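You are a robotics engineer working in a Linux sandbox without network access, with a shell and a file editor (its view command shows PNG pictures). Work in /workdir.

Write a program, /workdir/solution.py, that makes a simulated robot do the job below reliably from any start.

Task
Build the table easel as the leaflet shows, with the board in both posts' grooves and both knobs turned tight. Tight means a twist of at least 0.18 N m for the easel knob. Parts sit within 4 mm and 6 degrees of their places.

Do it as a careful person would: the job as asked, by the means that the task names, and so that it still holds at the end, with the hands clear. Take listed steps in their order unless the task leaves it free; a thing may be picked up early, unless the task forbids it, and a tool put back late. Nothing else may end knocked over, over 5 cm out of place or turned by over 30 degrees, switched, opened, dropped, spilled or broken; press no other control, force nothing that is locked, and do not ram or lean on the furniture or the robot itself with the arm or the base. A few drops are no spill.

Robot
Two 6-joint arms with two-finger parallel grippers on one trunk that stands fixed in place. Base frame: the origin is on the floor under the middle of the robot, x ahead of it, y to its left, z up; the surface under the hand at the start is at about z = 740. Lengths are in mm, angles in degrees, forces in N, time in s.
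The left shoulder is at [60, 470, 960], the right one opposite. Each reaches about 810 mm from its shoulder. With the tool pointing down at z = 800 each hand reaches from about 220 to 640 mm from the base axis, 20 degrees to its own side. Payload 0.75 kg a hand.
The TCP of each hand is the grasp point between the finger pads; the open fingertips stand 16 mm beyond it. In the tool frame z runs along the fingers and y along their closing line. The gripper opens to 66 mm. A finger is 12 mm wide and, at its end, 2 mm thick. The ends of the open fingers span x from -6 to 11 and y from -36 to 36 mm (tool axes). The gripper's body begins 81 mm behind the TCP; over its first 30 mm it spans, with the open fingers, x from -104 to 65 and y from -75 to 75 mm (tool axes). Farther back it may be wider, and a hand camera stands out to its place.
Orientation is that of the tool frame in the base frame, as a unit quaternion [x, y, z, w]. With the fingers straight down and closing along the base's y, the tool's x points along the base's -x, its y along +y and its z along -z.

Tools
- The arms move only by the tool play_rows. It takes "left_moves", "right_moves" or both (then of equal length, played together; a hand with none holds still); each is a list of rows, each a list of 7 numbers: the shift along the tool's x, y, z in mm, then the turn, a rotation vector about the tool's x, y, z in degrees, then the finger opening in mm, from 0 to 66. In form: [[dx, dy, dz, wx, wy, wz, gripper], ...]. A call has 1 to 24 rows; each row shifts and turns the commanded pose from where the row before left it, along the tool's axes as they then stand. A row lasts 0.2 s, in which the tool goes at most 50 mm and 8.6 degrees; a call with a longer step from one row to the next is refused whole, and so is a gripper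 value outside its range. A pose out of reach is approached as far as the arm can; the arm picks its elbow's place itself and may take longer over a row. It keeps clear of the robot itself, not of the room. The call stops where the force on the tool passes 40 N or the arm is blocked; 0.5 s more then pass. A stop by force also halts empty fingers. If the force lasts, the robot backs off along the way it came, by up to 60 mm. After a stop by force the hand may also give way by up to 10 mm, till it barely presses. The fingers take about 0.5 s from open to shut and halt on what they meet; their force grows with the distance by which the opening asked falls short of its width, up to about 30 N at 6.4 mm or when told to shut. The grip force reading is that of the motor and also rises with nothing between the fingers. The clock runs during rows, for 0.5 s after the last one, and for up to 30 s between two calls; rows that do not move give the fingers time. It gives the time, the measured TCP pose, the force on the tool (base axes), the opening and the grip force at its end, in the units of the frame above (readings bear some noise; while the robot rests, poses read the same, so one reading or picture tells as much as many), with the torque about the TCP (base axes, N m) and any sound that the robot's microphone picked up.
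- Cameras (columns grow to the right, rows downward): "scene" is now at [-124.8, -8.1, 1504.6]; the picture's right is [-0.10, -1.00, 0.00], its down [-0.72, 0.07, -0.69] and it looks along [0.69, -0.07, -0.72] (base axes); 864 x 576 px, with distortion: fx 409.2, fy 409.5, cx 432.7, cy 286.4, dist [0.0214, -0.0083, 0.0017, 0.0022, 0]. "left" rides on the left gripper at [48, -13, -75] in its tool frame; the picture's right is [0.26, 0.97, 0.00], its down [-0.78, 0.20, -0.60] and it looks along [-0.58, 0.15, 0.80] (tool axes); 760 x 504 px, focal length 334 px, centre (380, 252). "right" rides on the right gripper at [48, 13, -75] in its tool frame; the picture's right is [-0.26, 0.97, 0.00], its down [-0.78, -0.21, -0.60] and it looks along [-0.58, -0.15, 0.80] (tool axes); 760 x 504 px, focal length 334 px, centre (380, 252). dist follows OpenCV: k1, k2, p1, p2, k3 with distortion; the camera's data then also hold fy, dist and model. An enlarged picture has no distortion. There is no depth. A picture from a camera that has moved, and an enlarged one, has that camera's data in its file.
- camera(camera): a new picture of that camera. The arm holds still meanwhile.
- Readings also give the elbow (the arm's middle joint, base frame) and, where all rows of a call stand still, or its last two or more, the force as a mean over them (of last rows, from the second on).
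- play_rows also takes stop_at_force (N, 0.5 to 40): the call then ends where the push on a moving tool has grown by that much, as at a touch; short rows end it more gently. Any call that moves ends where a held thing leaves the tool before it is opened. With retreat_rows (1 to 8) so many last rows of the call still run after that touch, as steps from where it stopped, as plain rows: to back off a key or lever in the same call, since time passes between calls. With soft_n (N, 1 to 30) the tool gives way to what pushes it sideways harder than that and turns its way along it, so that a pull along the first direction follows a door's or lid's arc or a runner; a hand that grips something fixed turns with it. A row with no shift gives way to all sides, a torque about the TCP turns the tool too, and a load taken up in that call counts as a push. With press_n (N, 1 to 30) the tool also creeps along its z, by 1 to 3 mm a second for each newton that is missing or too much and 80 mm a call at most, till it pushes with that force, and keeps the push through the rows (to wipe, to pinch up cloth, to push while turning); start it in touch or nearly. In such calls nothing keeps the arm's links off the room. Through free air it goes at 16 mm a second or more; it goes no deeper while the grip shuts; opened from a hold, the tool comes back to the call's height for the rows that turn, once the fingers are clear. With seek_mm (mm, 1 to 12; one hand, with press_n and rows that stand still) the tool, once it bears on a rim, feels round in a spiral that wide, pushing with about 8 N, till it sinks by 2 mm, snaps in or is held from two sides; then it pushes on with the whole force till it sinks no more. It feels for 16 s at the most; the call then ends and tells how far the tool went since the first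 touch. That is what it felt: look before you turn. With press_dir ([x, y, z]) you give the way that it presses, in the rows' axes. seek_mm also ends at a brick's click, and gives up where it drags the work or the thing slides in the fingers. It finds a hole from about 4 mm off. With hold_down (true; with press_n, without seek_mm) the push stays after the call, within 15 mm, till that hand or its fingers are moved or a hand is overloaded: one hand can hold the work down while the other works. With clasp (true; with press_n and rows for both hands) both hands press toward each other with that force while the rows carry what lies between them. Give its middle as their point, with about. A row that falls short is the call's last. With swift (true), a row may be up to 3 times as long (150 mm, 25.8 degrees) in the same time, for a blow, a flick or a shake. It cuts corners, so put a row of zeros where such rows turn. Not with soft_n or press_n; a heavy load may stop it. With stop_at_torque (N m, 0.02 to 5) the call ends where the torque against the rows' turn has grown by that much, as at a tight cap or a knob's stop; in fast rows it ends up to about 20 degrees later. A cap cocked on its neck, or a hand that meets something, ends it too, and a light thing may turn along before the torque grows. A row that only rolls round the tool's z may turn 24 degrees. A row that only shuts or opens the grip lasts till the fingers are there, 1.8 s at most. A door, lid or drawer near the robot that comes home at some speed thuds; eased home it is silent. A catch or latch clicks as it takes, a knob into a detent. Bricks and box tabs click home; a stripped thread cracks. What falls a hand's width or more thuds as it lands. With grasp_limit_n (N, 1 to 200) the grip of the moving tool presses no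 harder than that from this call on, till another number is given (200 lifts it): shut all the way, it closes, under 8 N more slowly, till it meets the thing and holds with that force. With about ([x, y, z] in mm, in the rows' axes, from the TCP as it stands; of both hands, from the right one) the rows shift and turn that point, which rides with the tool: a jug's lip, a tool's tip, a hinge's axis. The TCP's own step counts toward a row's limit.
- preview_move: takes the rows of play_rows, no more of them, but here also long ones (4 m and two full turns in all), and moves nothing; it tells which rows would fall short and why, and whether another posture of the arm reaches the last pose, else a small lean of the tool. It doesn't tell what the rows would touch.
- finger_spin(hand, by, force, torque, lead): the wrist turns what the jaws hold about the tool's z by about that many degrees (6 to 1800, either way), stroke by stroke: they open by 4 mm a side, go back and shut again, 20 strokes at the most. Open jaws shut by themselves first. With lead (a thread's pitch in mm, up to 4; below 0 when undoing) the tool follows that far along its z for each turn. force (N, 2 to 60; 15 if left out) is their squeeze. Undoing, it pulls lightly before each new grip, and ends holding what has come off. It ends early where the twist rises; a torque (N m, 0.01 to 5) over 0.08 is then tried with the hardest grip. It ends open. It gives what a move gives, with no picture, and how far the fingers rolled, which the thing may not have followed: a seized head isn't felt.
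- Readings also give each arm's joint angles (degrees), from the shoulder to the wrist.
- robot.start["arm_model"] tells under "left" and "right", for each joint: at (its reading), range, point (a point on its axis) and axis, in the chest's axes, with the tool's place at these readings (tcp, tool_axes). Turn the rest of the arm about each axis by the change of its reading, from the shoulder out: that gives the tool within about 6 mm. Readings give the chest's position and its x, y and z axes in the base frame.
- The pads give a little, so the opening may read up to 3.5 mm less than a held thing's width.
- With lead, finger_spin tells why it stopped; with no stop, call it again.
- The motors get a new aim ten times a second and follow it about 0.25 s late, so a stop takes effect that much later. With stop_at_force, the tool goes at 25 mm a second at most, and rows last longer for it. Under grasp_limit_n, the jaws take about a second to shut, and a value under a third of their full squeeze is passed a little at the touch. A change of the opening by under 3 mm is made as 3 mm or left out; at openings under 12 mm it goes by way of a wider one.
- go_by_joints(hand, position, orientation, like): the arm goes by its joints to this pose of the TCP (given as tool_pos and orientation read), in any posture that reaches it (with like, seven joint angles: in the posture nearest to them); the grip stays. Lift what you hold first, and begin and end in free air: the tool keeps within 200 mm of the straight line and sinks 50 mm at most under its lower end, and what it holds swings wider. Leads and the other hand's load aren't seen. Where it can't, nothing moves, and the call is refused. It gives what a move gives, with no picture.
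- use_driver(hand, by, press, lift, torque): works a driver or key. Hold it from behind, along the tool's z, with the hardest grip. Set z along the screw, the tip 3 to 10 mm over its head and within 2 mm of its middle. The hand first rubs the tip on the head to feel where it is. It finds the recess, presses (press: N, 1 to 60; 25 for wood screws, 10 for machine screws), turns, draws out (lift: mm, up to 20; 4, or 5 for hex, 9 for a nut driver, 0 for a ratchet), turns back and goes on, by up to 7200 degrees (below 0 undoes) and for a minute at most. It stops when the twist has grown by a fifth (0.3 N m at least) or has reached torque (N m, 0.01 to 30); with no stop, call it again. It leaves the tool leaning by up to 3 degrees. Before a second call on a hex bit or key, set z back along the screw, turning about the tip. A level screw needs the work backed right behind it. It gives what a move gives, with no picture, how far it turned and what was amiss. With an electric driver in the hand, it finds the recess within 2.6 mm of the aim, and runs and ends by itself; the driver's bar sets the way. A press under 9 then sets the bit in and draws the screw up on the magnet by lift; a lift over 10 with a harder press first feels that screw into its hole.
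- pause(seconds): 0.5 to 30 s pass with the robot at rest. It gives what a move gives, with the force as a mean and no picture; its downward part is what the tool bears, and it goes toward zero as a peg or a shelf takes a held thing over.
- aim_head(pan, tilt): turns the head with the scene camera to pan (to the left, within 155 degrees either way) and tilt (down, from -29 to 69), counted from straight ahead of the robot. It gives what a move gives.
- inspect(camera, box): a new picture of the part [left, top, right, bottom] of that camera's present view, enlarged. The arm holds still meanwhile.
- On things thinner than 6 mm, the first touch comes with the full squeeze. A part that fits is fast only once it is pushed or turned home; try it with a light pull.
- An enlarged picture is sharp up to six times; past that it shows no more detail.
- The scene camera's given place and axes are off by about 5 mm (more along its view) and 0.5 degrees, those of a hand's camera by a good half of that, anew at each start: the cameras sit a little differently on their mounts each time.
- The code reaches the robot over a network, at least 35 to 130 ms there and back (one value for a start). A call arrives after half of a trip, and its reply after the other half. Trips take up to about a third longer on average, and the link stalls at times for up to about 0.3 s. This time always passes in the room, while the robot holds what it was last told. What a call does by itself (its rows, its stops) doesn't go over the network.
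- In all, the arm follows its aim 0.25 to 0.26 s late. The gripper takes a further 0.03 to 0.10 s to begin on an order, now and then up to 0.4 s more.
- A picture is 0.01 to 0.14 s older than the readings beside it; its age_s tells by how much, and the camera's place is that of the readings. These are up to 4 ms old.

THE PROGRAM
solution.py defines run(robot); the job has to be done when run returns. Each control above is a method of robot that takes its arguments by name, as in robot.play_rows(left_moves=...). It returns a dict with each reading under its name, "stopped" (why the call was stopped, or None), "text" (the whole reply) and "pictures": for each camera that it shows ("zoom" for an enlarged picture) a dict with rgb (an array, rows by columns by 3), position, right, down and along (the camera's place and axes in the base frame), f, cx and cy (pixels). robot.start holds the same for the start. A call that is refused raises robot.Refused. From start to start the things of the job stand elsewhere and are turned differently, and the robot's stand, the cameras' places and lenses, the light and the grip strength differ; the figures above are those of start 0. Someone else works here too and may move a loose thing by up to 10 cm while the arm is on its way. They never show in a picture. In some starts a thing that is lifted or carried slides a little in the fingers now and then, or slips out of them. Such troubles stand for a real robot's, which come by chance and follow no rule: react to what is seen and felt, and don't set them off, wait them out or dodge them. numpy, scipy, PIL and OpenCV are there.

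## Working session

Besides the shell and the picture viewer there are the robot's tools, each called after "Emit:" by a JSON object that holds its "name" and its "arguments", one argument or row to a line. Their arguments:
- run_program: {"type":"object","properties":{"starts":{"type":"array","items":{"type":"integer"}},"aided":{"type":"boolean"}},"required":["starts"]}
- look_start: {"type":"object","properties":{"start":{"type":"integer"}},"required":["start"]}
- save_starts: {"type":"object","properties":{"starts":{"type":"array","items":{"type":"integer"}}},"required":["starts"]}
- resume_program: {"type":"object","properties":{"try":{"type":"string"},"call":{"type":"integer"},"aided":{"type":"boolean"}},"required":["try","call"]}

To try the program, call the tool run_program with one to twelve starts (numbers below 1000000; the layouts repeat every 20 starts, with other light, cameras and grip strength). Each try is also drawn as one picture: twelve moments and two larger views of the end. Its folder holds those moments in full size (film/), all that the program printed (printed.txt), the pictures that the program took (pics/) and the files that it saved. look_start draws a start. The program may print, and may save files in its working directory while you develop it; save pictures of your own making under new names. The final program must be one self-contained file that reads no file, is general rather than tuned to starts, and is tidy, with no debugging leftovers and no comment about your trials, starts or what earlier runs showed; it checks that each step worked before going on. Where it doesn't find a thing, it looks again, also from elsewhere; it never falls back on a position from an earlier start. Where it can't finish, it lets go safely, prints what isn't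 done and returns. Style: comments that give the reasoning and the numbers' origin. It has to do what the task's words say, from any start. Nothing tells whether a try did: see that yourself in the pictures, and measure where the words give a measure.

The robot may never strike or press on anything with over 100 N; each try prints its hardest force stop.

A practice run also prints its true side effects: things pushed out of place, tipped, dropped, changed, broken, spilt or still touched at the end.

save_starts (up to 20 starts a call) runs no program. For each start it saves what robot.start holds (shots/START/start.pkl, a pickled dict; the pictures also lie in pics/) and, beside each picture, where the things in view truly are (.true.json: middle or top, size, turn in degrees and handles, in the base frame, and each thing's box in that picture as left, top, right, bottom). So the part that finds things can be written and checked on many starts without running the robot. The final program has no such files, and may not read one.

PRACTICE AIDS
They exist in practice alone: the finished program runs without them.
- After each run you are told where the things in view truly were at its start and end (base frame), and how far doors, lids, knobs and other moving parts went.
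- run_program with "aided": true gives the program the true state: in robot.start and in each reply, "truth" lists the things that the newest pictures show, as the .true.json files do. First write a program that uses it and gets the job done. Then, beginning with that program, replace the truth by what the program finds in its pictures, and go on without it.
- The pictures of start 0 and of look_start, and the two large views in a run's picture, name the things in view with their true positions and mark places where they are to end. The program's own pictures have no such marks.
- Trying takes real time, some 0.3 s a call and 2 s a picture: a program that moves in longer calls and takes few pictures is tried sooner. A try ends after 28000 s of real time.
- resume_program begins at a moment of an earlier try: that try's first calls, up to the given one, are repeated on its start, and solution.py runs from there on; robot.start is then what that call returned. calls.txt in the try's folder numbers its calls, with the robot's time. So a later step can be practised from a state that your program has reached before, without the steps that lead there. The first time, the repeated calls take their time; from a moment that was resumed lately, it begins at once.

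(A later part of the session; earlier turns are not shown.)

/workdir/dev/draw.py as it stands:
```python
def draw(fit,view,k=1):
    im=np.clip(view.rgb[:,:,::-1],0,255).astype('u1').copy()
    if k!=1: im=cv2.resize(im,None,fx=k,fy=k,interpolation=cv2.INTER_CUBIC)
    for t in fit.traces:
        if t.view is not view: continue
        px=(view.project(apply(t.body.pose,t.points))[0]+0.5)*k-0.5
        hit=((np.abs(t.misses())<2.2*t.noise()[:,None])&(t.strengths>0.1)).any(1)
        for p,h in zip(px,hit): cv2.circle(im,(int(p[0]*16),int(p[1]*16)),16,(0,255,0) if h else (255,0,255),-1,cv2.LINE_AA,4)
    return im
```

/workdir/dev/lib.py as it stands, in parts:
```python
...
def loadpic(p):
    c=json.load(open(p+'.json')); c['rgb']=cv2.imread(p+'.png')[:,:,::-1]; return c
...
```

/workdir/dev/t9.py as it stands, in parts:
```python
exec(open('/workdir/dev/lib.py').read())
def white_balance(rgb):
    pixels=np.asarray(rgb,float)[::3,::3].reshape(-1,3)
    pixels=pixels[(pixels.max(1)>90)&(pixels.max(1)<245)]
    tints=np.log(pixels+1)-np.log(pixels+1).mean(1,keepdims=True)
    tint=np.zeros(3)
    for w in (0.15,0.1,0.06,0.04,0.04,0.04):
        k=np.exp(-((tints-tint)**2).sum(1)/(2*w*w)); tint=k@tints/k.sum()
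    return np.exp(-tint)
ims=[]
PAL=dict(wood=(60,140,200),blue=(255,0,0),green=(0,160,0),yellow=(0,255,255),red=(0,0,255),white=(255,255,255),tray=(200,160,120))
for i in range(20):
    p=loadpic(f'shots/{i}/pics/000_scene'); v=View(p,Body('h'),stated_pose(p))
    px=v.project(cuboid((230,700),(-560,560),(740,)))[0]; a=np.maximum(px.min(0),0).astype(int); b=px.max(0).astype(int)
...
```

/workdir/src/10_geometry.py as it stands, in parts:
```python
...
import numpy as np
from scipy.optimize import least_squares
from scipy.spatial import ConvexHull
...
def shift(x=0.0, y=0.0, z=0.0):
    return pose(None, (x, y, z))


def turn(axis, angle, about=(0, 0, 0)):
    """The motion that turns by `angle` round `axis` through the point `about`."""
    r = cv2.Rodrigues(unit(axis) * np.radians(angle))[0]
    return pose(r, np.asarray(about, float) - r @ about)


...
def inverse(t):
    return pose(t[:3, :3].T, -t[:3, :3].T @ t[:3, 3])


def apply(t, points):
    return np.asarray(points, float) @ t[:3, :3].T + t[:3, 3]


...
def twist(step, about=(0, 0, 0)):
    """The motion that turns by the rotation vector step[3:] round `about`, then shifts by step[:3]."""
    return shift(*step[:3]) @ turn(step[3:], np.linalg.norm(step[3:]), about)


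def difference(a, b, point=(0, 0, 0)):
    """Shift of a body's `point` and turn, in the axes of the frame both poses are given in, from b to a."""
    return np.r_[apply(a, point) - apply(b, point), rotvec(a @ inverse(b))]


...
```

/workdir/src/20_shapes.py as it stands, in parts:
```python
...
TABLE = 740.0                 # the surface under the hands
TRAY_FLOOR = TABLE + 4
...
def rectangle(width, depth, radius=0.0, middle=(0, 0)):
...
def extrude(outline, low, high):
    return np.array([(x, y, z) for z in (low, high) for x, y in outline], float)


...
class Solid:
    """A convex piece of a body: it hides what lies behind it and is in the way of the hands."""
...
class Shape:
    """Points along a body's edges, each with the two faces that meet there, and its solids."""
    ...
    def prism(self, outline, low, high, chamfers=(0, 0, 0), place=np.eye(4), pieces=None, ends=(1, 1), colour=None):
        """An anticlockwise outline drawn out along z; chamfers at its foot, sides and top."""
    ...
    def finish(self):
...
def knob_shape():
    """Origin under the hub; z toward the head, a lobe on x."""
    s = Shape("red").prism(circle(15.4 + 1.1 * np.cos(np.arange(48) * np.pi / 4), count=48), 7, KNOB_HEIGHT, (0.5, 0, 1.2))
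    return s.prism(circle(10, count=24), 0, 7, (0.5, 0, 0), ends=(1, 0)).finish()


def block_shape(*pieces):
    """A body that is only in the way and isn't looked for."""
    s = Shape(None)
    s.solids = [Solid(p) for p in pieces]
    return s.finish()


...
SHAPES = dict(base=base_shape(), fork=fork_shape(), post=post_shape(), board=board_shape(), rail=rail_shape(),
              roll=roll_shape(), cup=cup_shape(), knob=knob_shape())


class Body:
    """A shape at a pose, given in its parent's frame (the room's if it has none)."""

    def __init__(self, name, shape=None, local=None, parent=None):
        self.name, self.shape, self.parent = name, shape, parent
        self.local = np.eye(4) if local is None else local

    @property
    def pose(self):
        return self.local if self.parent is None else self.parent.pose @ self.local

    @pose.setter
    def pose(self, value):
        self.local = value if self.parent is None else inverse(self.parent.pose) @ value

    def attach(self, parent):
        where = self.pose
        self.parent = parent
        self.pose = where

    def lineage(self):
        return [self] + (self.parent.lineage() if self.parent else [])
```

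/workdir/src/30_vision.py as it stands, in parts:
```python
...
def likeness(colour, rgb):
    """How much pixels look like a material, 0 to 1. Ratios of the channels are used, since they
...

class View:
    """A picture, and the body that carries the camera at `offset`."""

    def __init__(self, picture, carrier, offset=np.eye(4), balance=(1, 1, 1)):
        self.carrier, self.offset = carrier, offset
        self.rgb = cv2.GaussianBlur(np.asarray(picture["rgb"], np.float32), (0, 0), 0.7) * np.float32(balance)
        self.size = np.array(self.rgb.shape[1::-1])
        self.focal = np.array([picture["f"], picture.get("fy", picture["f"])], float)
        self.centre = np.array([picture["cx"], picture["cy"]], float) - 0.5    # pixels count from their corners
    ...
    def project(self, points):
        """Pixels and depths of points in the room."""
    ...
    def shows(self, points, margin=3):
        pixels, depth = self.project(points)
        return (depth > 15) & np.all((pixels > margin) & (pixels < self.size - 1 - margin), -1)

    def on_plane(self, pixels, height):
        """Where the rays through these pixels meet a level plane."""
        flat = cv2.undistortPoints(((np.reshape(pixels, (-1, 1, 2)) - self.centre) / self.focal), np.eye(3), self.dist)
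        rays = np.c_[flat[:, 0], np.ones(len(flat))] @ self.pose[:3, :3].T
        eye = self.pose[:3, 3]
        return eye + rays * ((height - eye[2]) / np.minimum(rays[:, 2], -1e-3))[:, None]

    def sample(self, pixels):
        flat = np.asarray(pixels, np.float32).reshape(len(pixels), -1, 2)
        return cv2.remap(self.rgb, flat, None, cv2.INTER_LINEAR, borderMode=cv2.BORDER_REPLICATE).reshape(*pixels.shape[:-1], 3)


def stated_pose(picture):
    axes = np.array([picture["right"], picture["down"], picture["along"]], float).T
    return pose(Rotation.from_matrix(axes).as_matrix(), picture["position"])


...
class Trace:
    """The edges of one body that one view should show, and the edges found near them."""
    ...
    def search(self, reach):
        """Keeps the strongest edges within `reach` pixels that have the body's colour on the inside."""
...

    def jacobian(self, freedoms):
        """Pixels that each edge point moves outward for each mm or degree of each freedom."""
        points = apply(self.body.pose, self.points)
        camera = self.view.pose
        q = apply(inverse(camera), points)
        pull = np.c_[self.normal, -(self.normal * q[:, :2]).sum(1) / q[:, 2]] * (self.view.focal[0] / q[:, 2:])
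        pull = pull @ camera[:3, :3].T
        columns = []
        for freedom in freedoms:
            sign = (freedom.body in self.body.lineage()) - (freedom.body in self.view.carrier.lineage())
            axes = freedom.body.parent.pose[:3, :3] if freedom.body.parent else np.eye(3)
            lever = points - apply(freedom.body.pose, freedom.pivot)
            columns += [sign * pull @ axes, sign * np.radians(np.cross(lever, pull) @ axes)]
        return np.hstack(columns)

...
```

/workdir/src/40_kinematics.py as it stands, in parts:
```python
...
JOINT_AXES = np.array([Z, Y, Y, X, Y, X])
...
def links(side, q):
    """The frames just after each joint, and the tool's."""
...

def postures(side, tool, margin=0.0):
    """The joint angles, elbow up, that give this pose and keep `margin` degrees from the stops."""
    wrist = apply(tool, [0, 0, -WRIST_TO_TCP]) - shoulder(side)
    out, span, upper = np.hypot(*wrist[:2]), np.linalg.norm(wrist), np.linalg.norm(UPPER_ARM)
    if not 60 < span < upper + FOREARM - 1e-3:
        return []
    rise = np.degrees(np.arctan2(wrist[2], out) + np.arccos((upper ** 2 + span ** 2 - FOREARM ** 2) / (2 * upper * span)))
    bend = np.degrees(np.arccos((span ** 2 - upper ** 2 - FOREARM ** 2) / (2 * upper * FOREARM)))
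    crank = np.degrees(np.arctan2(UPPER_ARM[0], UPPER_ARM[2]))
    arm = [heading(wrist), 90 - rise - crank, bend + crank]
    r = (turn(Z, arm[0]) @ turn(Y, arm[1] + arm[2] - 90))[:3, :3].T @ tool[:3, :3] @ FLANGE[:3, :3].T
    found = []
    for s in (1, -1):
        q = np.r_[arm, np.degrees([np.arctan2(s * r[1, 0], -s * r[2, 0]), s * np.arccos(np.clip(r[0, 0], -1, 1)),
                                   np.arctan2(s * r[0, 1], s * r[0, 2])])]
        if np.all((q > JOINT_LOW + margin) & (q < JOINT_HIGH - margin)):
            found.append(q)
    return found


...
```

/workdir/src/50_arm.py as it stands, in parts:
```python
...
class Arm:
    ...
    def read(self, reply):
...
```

View /workdir/dev/a.png

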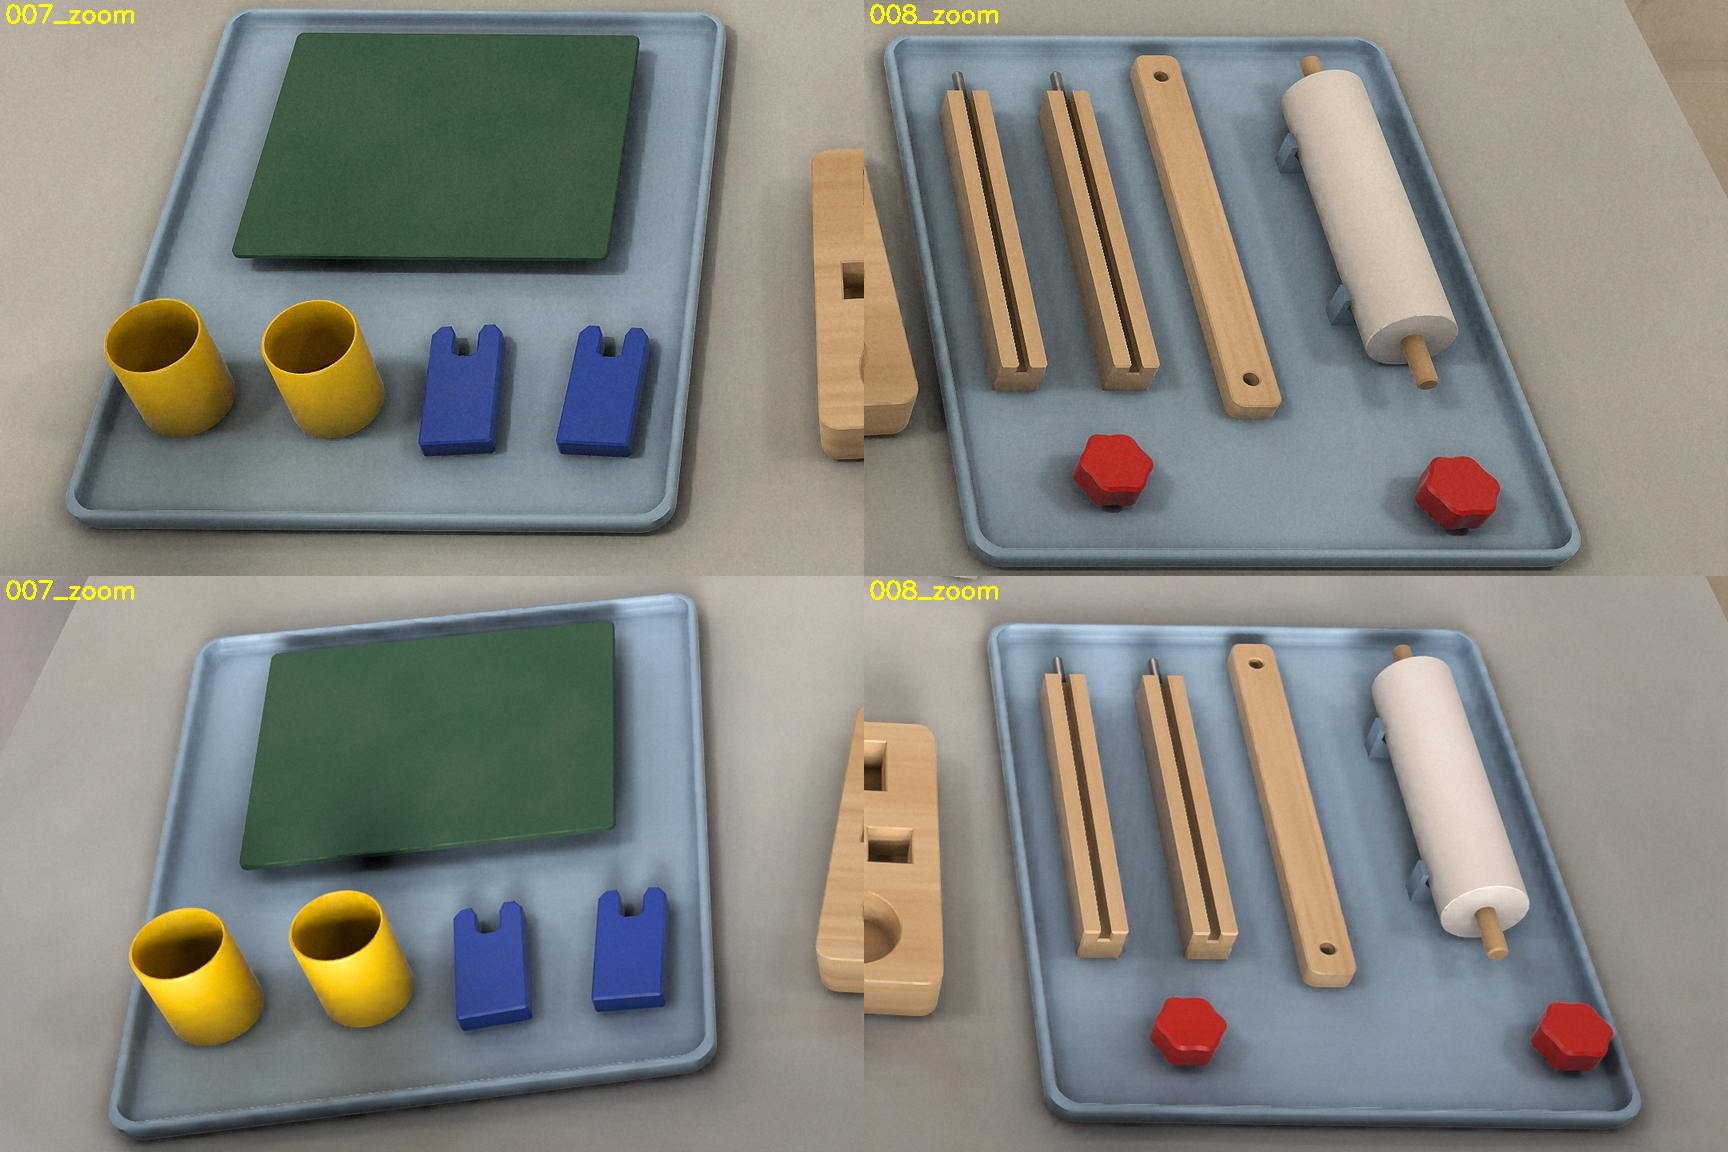

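```bash
cd /workdir; cp -r src dev/src_v0
python3 - <<'E'
s=open('src/20_shapes.py').read()
s=s.replace('''def block_shape(*pieces):''','''def tray_shape():
    """Origin under the middle; x along the longer sides."""
    rims = [rectangle(330, 6, 0, (0, s * 137)) for s in (-1, 1)] + [rectangle(6, 280, 0, (s * 162, 0)) for s in (-1, 1)]
    s = Shape("tray").prism(rectangle(330, 280, 15), 0, 16, (2.5, 0, 2), pieces=rims)
    s.solids.append(Solid(extrude(rectangle(330, 280), 0, TRAY_FLOOR - TABLE)))
    s.finish().sharp[:] = False       # its edges are rounded
    return s


def block_shape(*pieces):''')
s=s.replace("knob=knob_shape())","knob=knob_shape(), tray=tray_shape())")
s=s[:s.index('class Body:')]+'''class Body:
    """A shape at a pose, given in its parent's frame (the room's if it has none).

    `doubt` is the covariance of that pose at the next look: of the shift of the `pivot` and of the
    turn, along the parent's axes. After a look it goes back to `play`."""

    def __init__(self, name, shape=None, local=None, parent=None):
        self.name, self.shape, self.parent = name, shape, parent
        self.local = np.eye(4) if local is None else local
        self.allow(0, 0)

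    @property
    def pose(self):
        return self.local if self.parent is None else self.parent.pose @ self.local

    @pose.setter
    def pose(self, value):
        self.local = value if self.parent is None else inverse(self.parent.pose) @ value

    def attach(self, parent):
        where = self.pose
        self.parent = parent
        self.pose = where

    def lineage(self):
        return [self] + (self.parent.lineage() if self.parent else [])

    def allow(self, shifts, turns, pivot=(0, 0, 0)):
        self.play = self.doubt = variances(shifts, turns)
        self.pivot = np.asarray(pivot, float)

    def loosen(self, shifts, turns):
        self.doubt = self.play + variances(shifts, turns)


def variances(shifts, turns):
    return np.diag(np.r_[np.broadcast_to(shifts, 3), np.broadcast_to(turns, 3)] ** 2 + 1e-6)
'''
open('src/20_shapes.py','w').write(s)

s=open('src/30_vision.py').read()
s=s.replace('''class View:''','''def white_balance(rgb):
    """Gains that make the commonest pale colour, which is the table's, grey."""
    pixels = np.asarray(rgb, float)[::3, ::3].reshape(-1, 3)
    log = np.log(pixels[(pixels.max(1) > 90) & (pixels.max(1) < 245)] + 1)
    tints, tint = log - log.mean(1, keepdims=True), np.zeros(3)
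    for width in (0.15, 0.1, 0.06, 0.04, 0.04, 0.04):
        near = np.exp(-0.5 * ((tints - tint) ** 2).sum(1) / width ** 2)
        tint = near @ tints / (near.sum() + 1e-9)
    return np.exp(-tint)


class View:''')
a=s.index('    def jacobian(self, freedoms):'); 
s=s[:a]+'''    def hits(self):
        return ((np.abs(self.misses()) < 2.2 * self.noise()[:, None]) & (self.strengths > 0.1)).any(1)

    def jacobian(self, free):
        """Pixels that each edge point moves outward for each mm or degree that a free body moves."""
        points = apply(self.body.pose, self.points)
        camera = self.view.pose
        q = apply(inverse(camera), points)
        pull = np.c_[self.normal, -(self.normal * q[:, :2]).sum(1) / q[:, 2]] * (self.view.focal[0] / q[:, 2:])
        pull = pull @ camera[:3, :3].T
        result = np.zeros((len(points), len(free), 6))
        for k, body in enumerate(free):
            sign = (body in self.body.lineage()) - (body in self.view.carrier.lineage())
            if sign:
                axes = body.parent.pose[:3, :3] if body.parent else np.eye(3)
                lever = points - apply(body.pose, body.pivot)
                result[:, k] = sign * np.c_[pull @ axes, np.radians(np.cross(lever, pull) @ axes)]
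        return result.reshape(len(points), -1)

    def noise(self):
        """Pixels by which a true edge may miss: 0.5 px of the picture and 0.2 mm of the shape."""
        return np.hypot(0.5, 0.2 * self.scale)


class Fit:
    """Moves the free bodies, within their doubt, till the subjects' edges lie on those in the views.

    Each edge point is drawn to all its rivals by their strength and nearness; the nearness that
    counts shrinks from the whole doubt to the picture's noise, so wrong edges drop out."""
    CORRELATED = 10.0     # mm of an edge whose errors go together and count as one measurement

    def __init__(self, views, subjects, free, others=()):
        self.free, self.starts = free, [body.local for body in free]
        others = list(dict.fromkeys([*subjects, *others]))
        self.prior = self.covariance = block_diag(*[body.doubt for body in free])
        pairs = [(v, b) for v in views for b in subjects if v.may_show(b)]
        spread, last = 1.0, False
        while not last:
            self.traces = [t for t in (Trace(v, b, others) for v, b in pairs) if len(t) > 3]
            jacobians = [t.jacobian(free) for t in self.traces]
            loose = [spread * np.sqrt((j @ self.prior * j).sum(1)) for j in jacobians]
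            widths = [np.hypot(each, 1.3 * t.noise()) for t, each in zip(self.traces, loose)]
            for t, width in zip(self.traces, widths):
                t.search(np.clip(2.5 * width.max(), 4, 90))
            for shrink in (1, 0.8, 0.65, 0.5):
                self.step(jacobians, [width * shrink for width in widths])
            last = all(np.median(each / t.noise()) < 1.2 for t, each in zip(self.traces, loose))
            spread *= 0.55

    def step(self, jacobians, widths):
        normal = np.linalg.inv(self.prior)
        pull = -normal @ np.concatenate([self.moved(body) for body in self.free])
        for t, jacobian, width in zip(self.traces, jacobians, widths):
            width = np.maximum(width, 1.3 * t.noise())
            misses = t.misses()
            belief = t.strengths * np.exp(-0.5 * (misses / width[:, None]) ** 2)
            total = belief.sum(1)
            weight = total / (total + 0.15) * t.lengths / self.CORRELATED / np.maximum(t.noise(), 0.4 * width) ** 2
            normal += jacobian.T @ (jacobian * weight[:, None])
            pull += jacobian.T @ (weight * (belief * misses).sum(1) / (total + 1e-9))
        self.covariance = np.linalg.inv(normal)
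        for body, step in zip(self.free, (self.covariance @ pull).reshape(-1, 6)):
            body.local = twist(step, apply(body.local, body.pivot)) @ body.local

    def moved(self, body):
        return difference(body.local, self.starts[self.free.index(body)], body.pivot)

    def undo(self):
        for body, start in zip(self.free, self.starts):
            body.local = start

    def lengths(self, bodies, view=None):
        """Millimetres of the bodies' edges that the pictures bear out, and that they should."""
        traces = [t for t in self.traces if t.body in bodies and view in (None, t.view)]
        return sum(t.lengths[t.hits()].sum() for t in traces), sum(t.lengths.sum() for t in traces)

    def support(self, *bodies, view=None):
        found, expected = self.lengths(bodies, view)
        return found / (expected + 1e-6)

    def doubt(self, body):
        """The covariance that is left in a free body's pose."""
        k = 6 * self.free.index(body)
        return self.covariance[k:k + 6, k:k + 6]


def silhouette(shape, where, eye, height):
    """A shape's convex outline as seen from `eye`, cast on a level plane."""
    rays = apply(where, shape.corners) - eye
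    cast = eye[:2] + rays[:, :2] * ((height - eye[2]) / rays[:, 2:])
    return cv2.convexHull(cast.astype(np.float32))[:, 0]


def sightings(view, shape, rest, floor, period, area, known=()):
    """Places (score, x, y, turn) where a shape, resting in the pose `rest`, fills a patch of its colour.

    The picture is laid flat at the height of the shape's middle, 2 mm to a cell, and the silhouette is
    slid over each patch in all turns. Its inside should be of that colour and a band round it not."""
    cell = 2.0
    corners = apply(rest, shape.corners)
    height = floor + corners[:, 2].max() / 2
    low = np.array(area[0], float)
    xs, ys = np.meshgrid(*[np.arange(a, b, cell) for a, b in zip(*area)])
    grid = np.stack([xs, ys, np.full_like(xs, height)], -1)
    mask = np.float32(likeness(shape.colour, view.sample(view.project(grid)[0])) * view.shows(grid, 1))
    eye = view.pose[:3, 3]
    for body in known:
        outline = silhouette(body.shape, body.pose, eye, height)
        cv2.fillConvexPoly(mask, np.int32((outline - low) / cell + 0.5), 0.0 if body.shape.colour == shape.colour else 0.45)
    reach = int(shape.radius * 1.3 / cell) + 8
    count, _, boxes, _ = cv2.connectedComponentsWithStats(np.uint8(mask > 0.6))
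    padded = np.pad(mask, reach)
    found = []
    for left, top, width, depth, size in boxes[1:count]:
        middle = low + cell * np.array([left + width / 2, top + depth / 2])
        patch = padded[top:top + depth + 2 * reach, left:left + width + 2 * reach]
        for angle in np.arange(0, period, min(period, max(4, 400 / shape.radius))):
            outline = silhouette(shape, shift(*middle, floor) @ turn(Z, angle) @ rest, eye, height) - middle
            inside = cv2.fillConvexPoly(np.zeros((2 * reach + 1,) * 2, np.float32), np.int32(outline / cell + reach + 0.5), 1.0)
            if size < 0.3 * inside.sum():
                break
            band = cv2.dilate(inside, np.ones((9, 9))) - inside
            scores = cv2.matchTemplate(patch, inside / inside.sum() - 0.7 * band / band.sum(), cv2.TM_CCORR)
            _, score, _, (column, row) = cv2.minMaxLoc(scores)
            found.append((score, *(low + cell * np.array([left + column, top + row])), angle))
    best = []
    for sighting in sorted(found, reverse=True):
        if sighting[0] > 0.4 and all(np.hypot(*np.subtract(sighting, other)[1:3]) > 20 for other in best):
            best.append(sighting)
    return best
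'''
s=s.replace('''    def on_plane(self''','''    def may_show(self, body):
        pixels, depth = self.project(apply(body.pose, body.shape.middle))
        reach = 1.5 * self.focal[0] * (body.shape.radius + 15) / max(depth, 1)
        return depth > -body.shape.radius and (depth < body.shape.radius or np.all((pixels > -reach) & (pixels < self.size + reach)))

    def on_plane(self''')
open('src/30_vision.py','w').write(s)
s=open('src/10_geometry.py').read()
s=s.replace("from scipy.optimize import least_squares","from scipy.linalg import block_diag")
open('src/10_geometry.py','w').write(s)
s=open('src/40_kinematics.py').read()
s=s.replace('''def postures(''','''def jacobian(side, q):
    """The tool's shift and turn, in the room's axes, for a degree of each joint."""
    frames = np.array(links(side, q))
    axes = np.einsum("jab,jb->ja", frames[:6, :3, :3], JOINT_AXES)
    return np.c_[np.radians(np.cross(axes, frames[6, :3, 3] - frames[:6, :3, 3])), axes].T


def postures(''')
open('src/40_kinematics.py','w').write(s)
E
sed -i 's/hit=((np.abs.*/hit=t.hits()/' dev/draw.py
cat > dev/t10.py <<'E'
exec(open('/workdir/dev/lib.py').read())
import time
def rest(kind,R):
    T=R@shift(*-SHAPES[kind].middle); return shift(0,0,-apply(T,SHAPES[kind].corners)[:,2].min())@T
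I=np.eye(4)
R=dict(tray=(I,740,180),base=(I,740,180),board=(turn(X,-90),756,180),fork=(turn(X,-90),744,180),post=(turn(Y,-90),744,180),rail=(I,744,180),roll=(turn(Y,90),746,180),cup=(I,744,1),knob=(I,744,1))
for i in range(0,20,4):
    p=loadpic(f'shots/{i}/pics/000_scene'); v=View(p,Body('h'),stated_pose(p),white_balance(p['rgb']))
    for k,(r,fl,per) in R.items():
        t=time.time(); S=sightings(v,SHAPES[k],rest(k,r),fl,per,((200,-680),(720,680)))
        print(i,k,'%.2fs'%(time.time()-t),[np.round(s,2).tolist() for s in S[:5]])
E
python3 dev/t10.py
```

```text
0 tray 0.34s [[0.59, 426.0, -416.0, 0.0], [0.5, 432.0, 228.0, 176.0]]
0 base 0.12s [[0.96, 412.0, -96.0, 88.0], [0.54, 430.0, -136.0, 176.0], [0.54, 378.0, -54.0, 0.0], [0.52, 408.0, -50.0, 8.0], [0.51, 412.0, -146.0, 164.0]]
0 board 0.09s [[0.89, 490.0, 226.0, 88.0], [0.64, 508.0, 236.0, 176.0], [0.63, 476.0, 242.0, 172.0], [0.6, 488.0, 204.0, 164.0]]
0 fork 0.04s [[0.86, 332.0, 138.0, 83.15], [0.85, 340.0, 206.0, 93.55]]
0 post 0.32s [[0.69, 434.0, -370.0, 0.0], [0.67, 432.0, -316.0, 0.0], [0.66, 456.0, -368.0, 176.0], [0.65, 460.0, -316.0, 176.0], [0.65, 438.0, -422.0, 0.0]]
0 rail 0.34s [[0.7, 460.0, -428.0, 0.0], [0.66, 424.0, -370.0, 0.0], [0.65, 424.0, -316.0, 0.0], [0.62, 496.0, -90.0, 88.0], [0.59, 470.0, -372.0, 176.0]]
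0 roll 0.22s [[0.85, 452.0, -502.0, 0.0], [0.7, 234.0, 270.0, 88.0], [0.67, 418.0, -248.0, 0.0], [0.59, 232.0, 298.0, 96.0], [0.57, 650.0, -452.0, 132.0]]
0 cup 0.03s [[0.76, 342.0, 336.0, 0.0], [0.73, 336.0, 264.0, 0.0]]
0 knob 0.02s [[0.87, 304.0, -428.0, 0.0], [0.87, 304.0, -348.0, 0.0]]
4 tray 0.33s [[0.59, 442.0, -352.0, 0.0], [0.49, 434.0, 280.0, 0.0], [0.42, 410.0, -370.0, 88.0], [0.42, 414.0, -342.0, 92.0]]
4 base 0.12s [[0.94, 446.0, -56.0, 80.0], [0.53, 442.0, -16.0, 172.0], [0.53, 416.0, -10.0, 168.0], [0.52, 454.0, -102.0, 164.0], [0.49, 428.0, -98.0, 152.0]]
4 board 0.09s [[0.9, 492.0, 280.0, 92.0], [0.62, 506.0, 296.0, 176.0]]
4 fork 0.04s [[0.86, 342.0, 244.0, 93.55], [0.84, 346.0, 178.0, 83.15], [0.43, 330.0, 164.0, 176.7]]
4 post 0.24s [[0.6, 526.0, -46.0, 80.0], [0.6, 448.0, -252.0, 0.0], [0.6, 450.0, -358.0, 0.0], [0.59, 438.0, -168.0, 168.0], [0.59, 476.0, -306.0, 176.0]]
4 rail 0.27s [[0.62, 470.0, -362.0, 176.0], [0.61, 374.0, -50.0, 80.0], [0.58, 526.0, -80.0, 76.0], [0.54, 484.0, -308.0, 176.0], [0.53, 440.0, -308.0, 0.0]]
4 roll 0.17s [[0.88, 464.0, -438.0, 0.0], [0.7, 238.0, -308.0, 88.0], [0.64, 236.0, -366.0, 84.0], [0.56, 308.0, -174.0, 164.0], [0.55, 624.0, -56.0, 12.0]]
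4 cup 0.02s [[0.72, 334.0, 374.0, 0.0], [0.71, 334.0, 304.0, 0.0]]
4 knob 0.02s [[0.85, 322.0, -360.0, 0.0], [0.83, 320.0, -290.0, 0.0]]
8 tray 0.35s [[0.56, 436.0, -270.0, 176.0], [0.47, 424.0, 386.0, 4.0], [0.45, 408.0, -286.0, 88.0], [0.44, 402.0, -254.0, 92.0], [0.41, 390.0, -272.0, 100.0]]
8 base 0.12s [[0.91, 446.0, 42.0, 12.0], [0.55, 418.0, 0.0, 104.0], [0.55, 404.0, 70.0, 100.0], [0.53, 408.0, 26.0, 112.0]]
8 board 0.10s [[0.91, 484.0, 390.0, 92.0], [0.63, 470.0, 374.0, 8.0]]
8 fork 0.04s [[0.86, 342.0, 276.0, 93.55], [0.85, 336.0, 346.0, 93.55]]
8 post 0.26s [[0.72, 462.0, -290.0, 168.0], [0.72, 472.0, -222.0, 176.0], [0.7, 446.0, -220.0, 0.0], [0.68, 478.0, -168.0, 176.0], [0.64, 450.0, -166.0, 0.0]]
8 rail 0.28s [[0.74, 470.0, -294.0, 168.0], [0.62, 476.0, -224.0, 176.0], [0.61, 424.0, 112.0, 12.0], [0.6, 442.0, -222.0, 0.0], [0.57, 470.0, -168.0, 176.0]]
8 roll 0.17s [[0.85, 458.0, -356.0, 176.0], [0.71, 234.0, -214.0, 88.0], [0.67, 232.0, -240.0, 84.0], [0.64, 226.0, 302.0, 96.0], [0.6, 224.0, 324.0, 100.0]]
8 cup 0.03s [[0.78, 326.0, 406.0, 0.0], [0.75, 318.0, 476.0, 0.0]]
8 knob 0.03s [[0.88, 312.0, -326.0, 0.0], [0.86, 320.0, -194.0, 0.0]]
12 tray 0.35s [[0.59, 490.0, -268.0, 0.0], [0.5, 510.0, 386.0, 4.0], [0.45, 462.0, -250.0, 92.0], [0.44, 460.0, -286.0, 88.0], [0.43, 446.0, -270.0, 100.0]]
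12 base 0.19s [[0.91, 472.0, 44.0, 92.0], [0.56, 482.0, 86.0, 4.0], [0.55, 444.0, 0.0, 0.0], [0.54, 476.0, -2.0, 24.0]]
12 board 0.09s [[0.93, 572.0, 388.0, 92.0], [0.64, 558.0, 372.0, 0.0]]
12 fork 0.04s [[0.86, 424.0, 280.0, 93.55], [0.86, 420.0, 348.0, 93.55], [0.41, 410.0, 264.0, 176.7]]
12 post 0.31s [[0.76, 230.0, 214.0, 88.0], [0.73, 230.0, -196.0, 92.0], [0.66, 524.0, -164.0, 176.0], [0.65, 498.0, -274.0, 0.0], [0.65, 496.0, -166.0, 0.0]]
12 rail 0.34s [[0.76, 232.0, 202.0, 88.0], [0.73, 232.0, -174.0, 92.0], [0.69, 518.0, -278.0, 0.0], [0.59, 560.0, 62.0, 92.0], [0.57, 504.0, -164.0, 176.0]]
12 roll 0.28s [[0.9, 516.0, -354.0, 0.0], [0.73, 546.0, -100.0, 4.0], [0.69, 688.0, 392.0, 92.0], [0.68, 692.0, 276.0, 92.0], [0.66, 226.0, 588.0, 88.0]]
12 cup 0.02s [[0.77, 410.0, 480.0, 0.0], [0.76, 414.0, 406.0, 0.0]]
12 knob 0.02s [[0.9, 352.0, -302.0, 0.0], [0.88, 368.0, -196.0, 0.0]]
16 tray 0.34s [[0.6, 484.0, -312.0, 0.0], [0.48, 484.0, 286.0, 0.0], [0.43, 458.0, -300.0, 92.0], [0.43, 456.0, -328.0, 88.0], [0.41, 486.0, -366.0, 8.0]]
16 base 0.18s [[0.92, 430.0, -4.0, 172.0], [0.55, 390.0, -34.0, 84.0], [0.54, 398.0, 34.0, 80.0], [0.54, 392.0, -8.0, 88.0], [0.52, 384.0, 18.0, 96.0]]
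16 board 0.10s [[0.84, 544.0, 288.0, 92.0], [0.58, 528.0, 272.0, 0.0], [0.56, 554.0, 270.0, 176.0]]
16 fork 0.04s [[0.88, 392.0, 252.0, 93.55], [0.87, 394.0, 184.0, 83.15], [0.43, 378.0, 170.0, 176.7]]
16 post 0.31s [[0.75, 226.0, -204.0, 88.0], [0.69, 492.0, -264.0, 0.0], [0.68, 518.0, -264.0, 176.0], [0.67, 492.0, -318.0, 0.0], [0.63, 514.0, -210.0, 176.0]]
16 rail 0.33s [[0.76, 514.0, -322.0, 0.0], [0.74, 228.0, 188.0, 88.0], [0.73, 228.0, -194.0, 92.0], [0.63, 486.0, -266.0, 0.0], [0.6, 516.0, -266.0, 176.0]]
16 roll 0.23s [[0.89, 510.0, -398.0, 0.0], [0.66, 284.0, -302.0, 88.0], [0.65, 286.0, 182.0, 92.0], [0.64, 224.0, -570.0, 96.0], [0.6, 282.0, 114.0, 84.0]]
16 cup 0.03s [[0.78, 386.0, 386.0, 0.0], [0.77, 386.0, 312.0, 0.0]]
16 knob 0.03s [[0.89, 362.0, -242.0, 0.0], [0.88, 364.0, -322.0, 0.0]]
```

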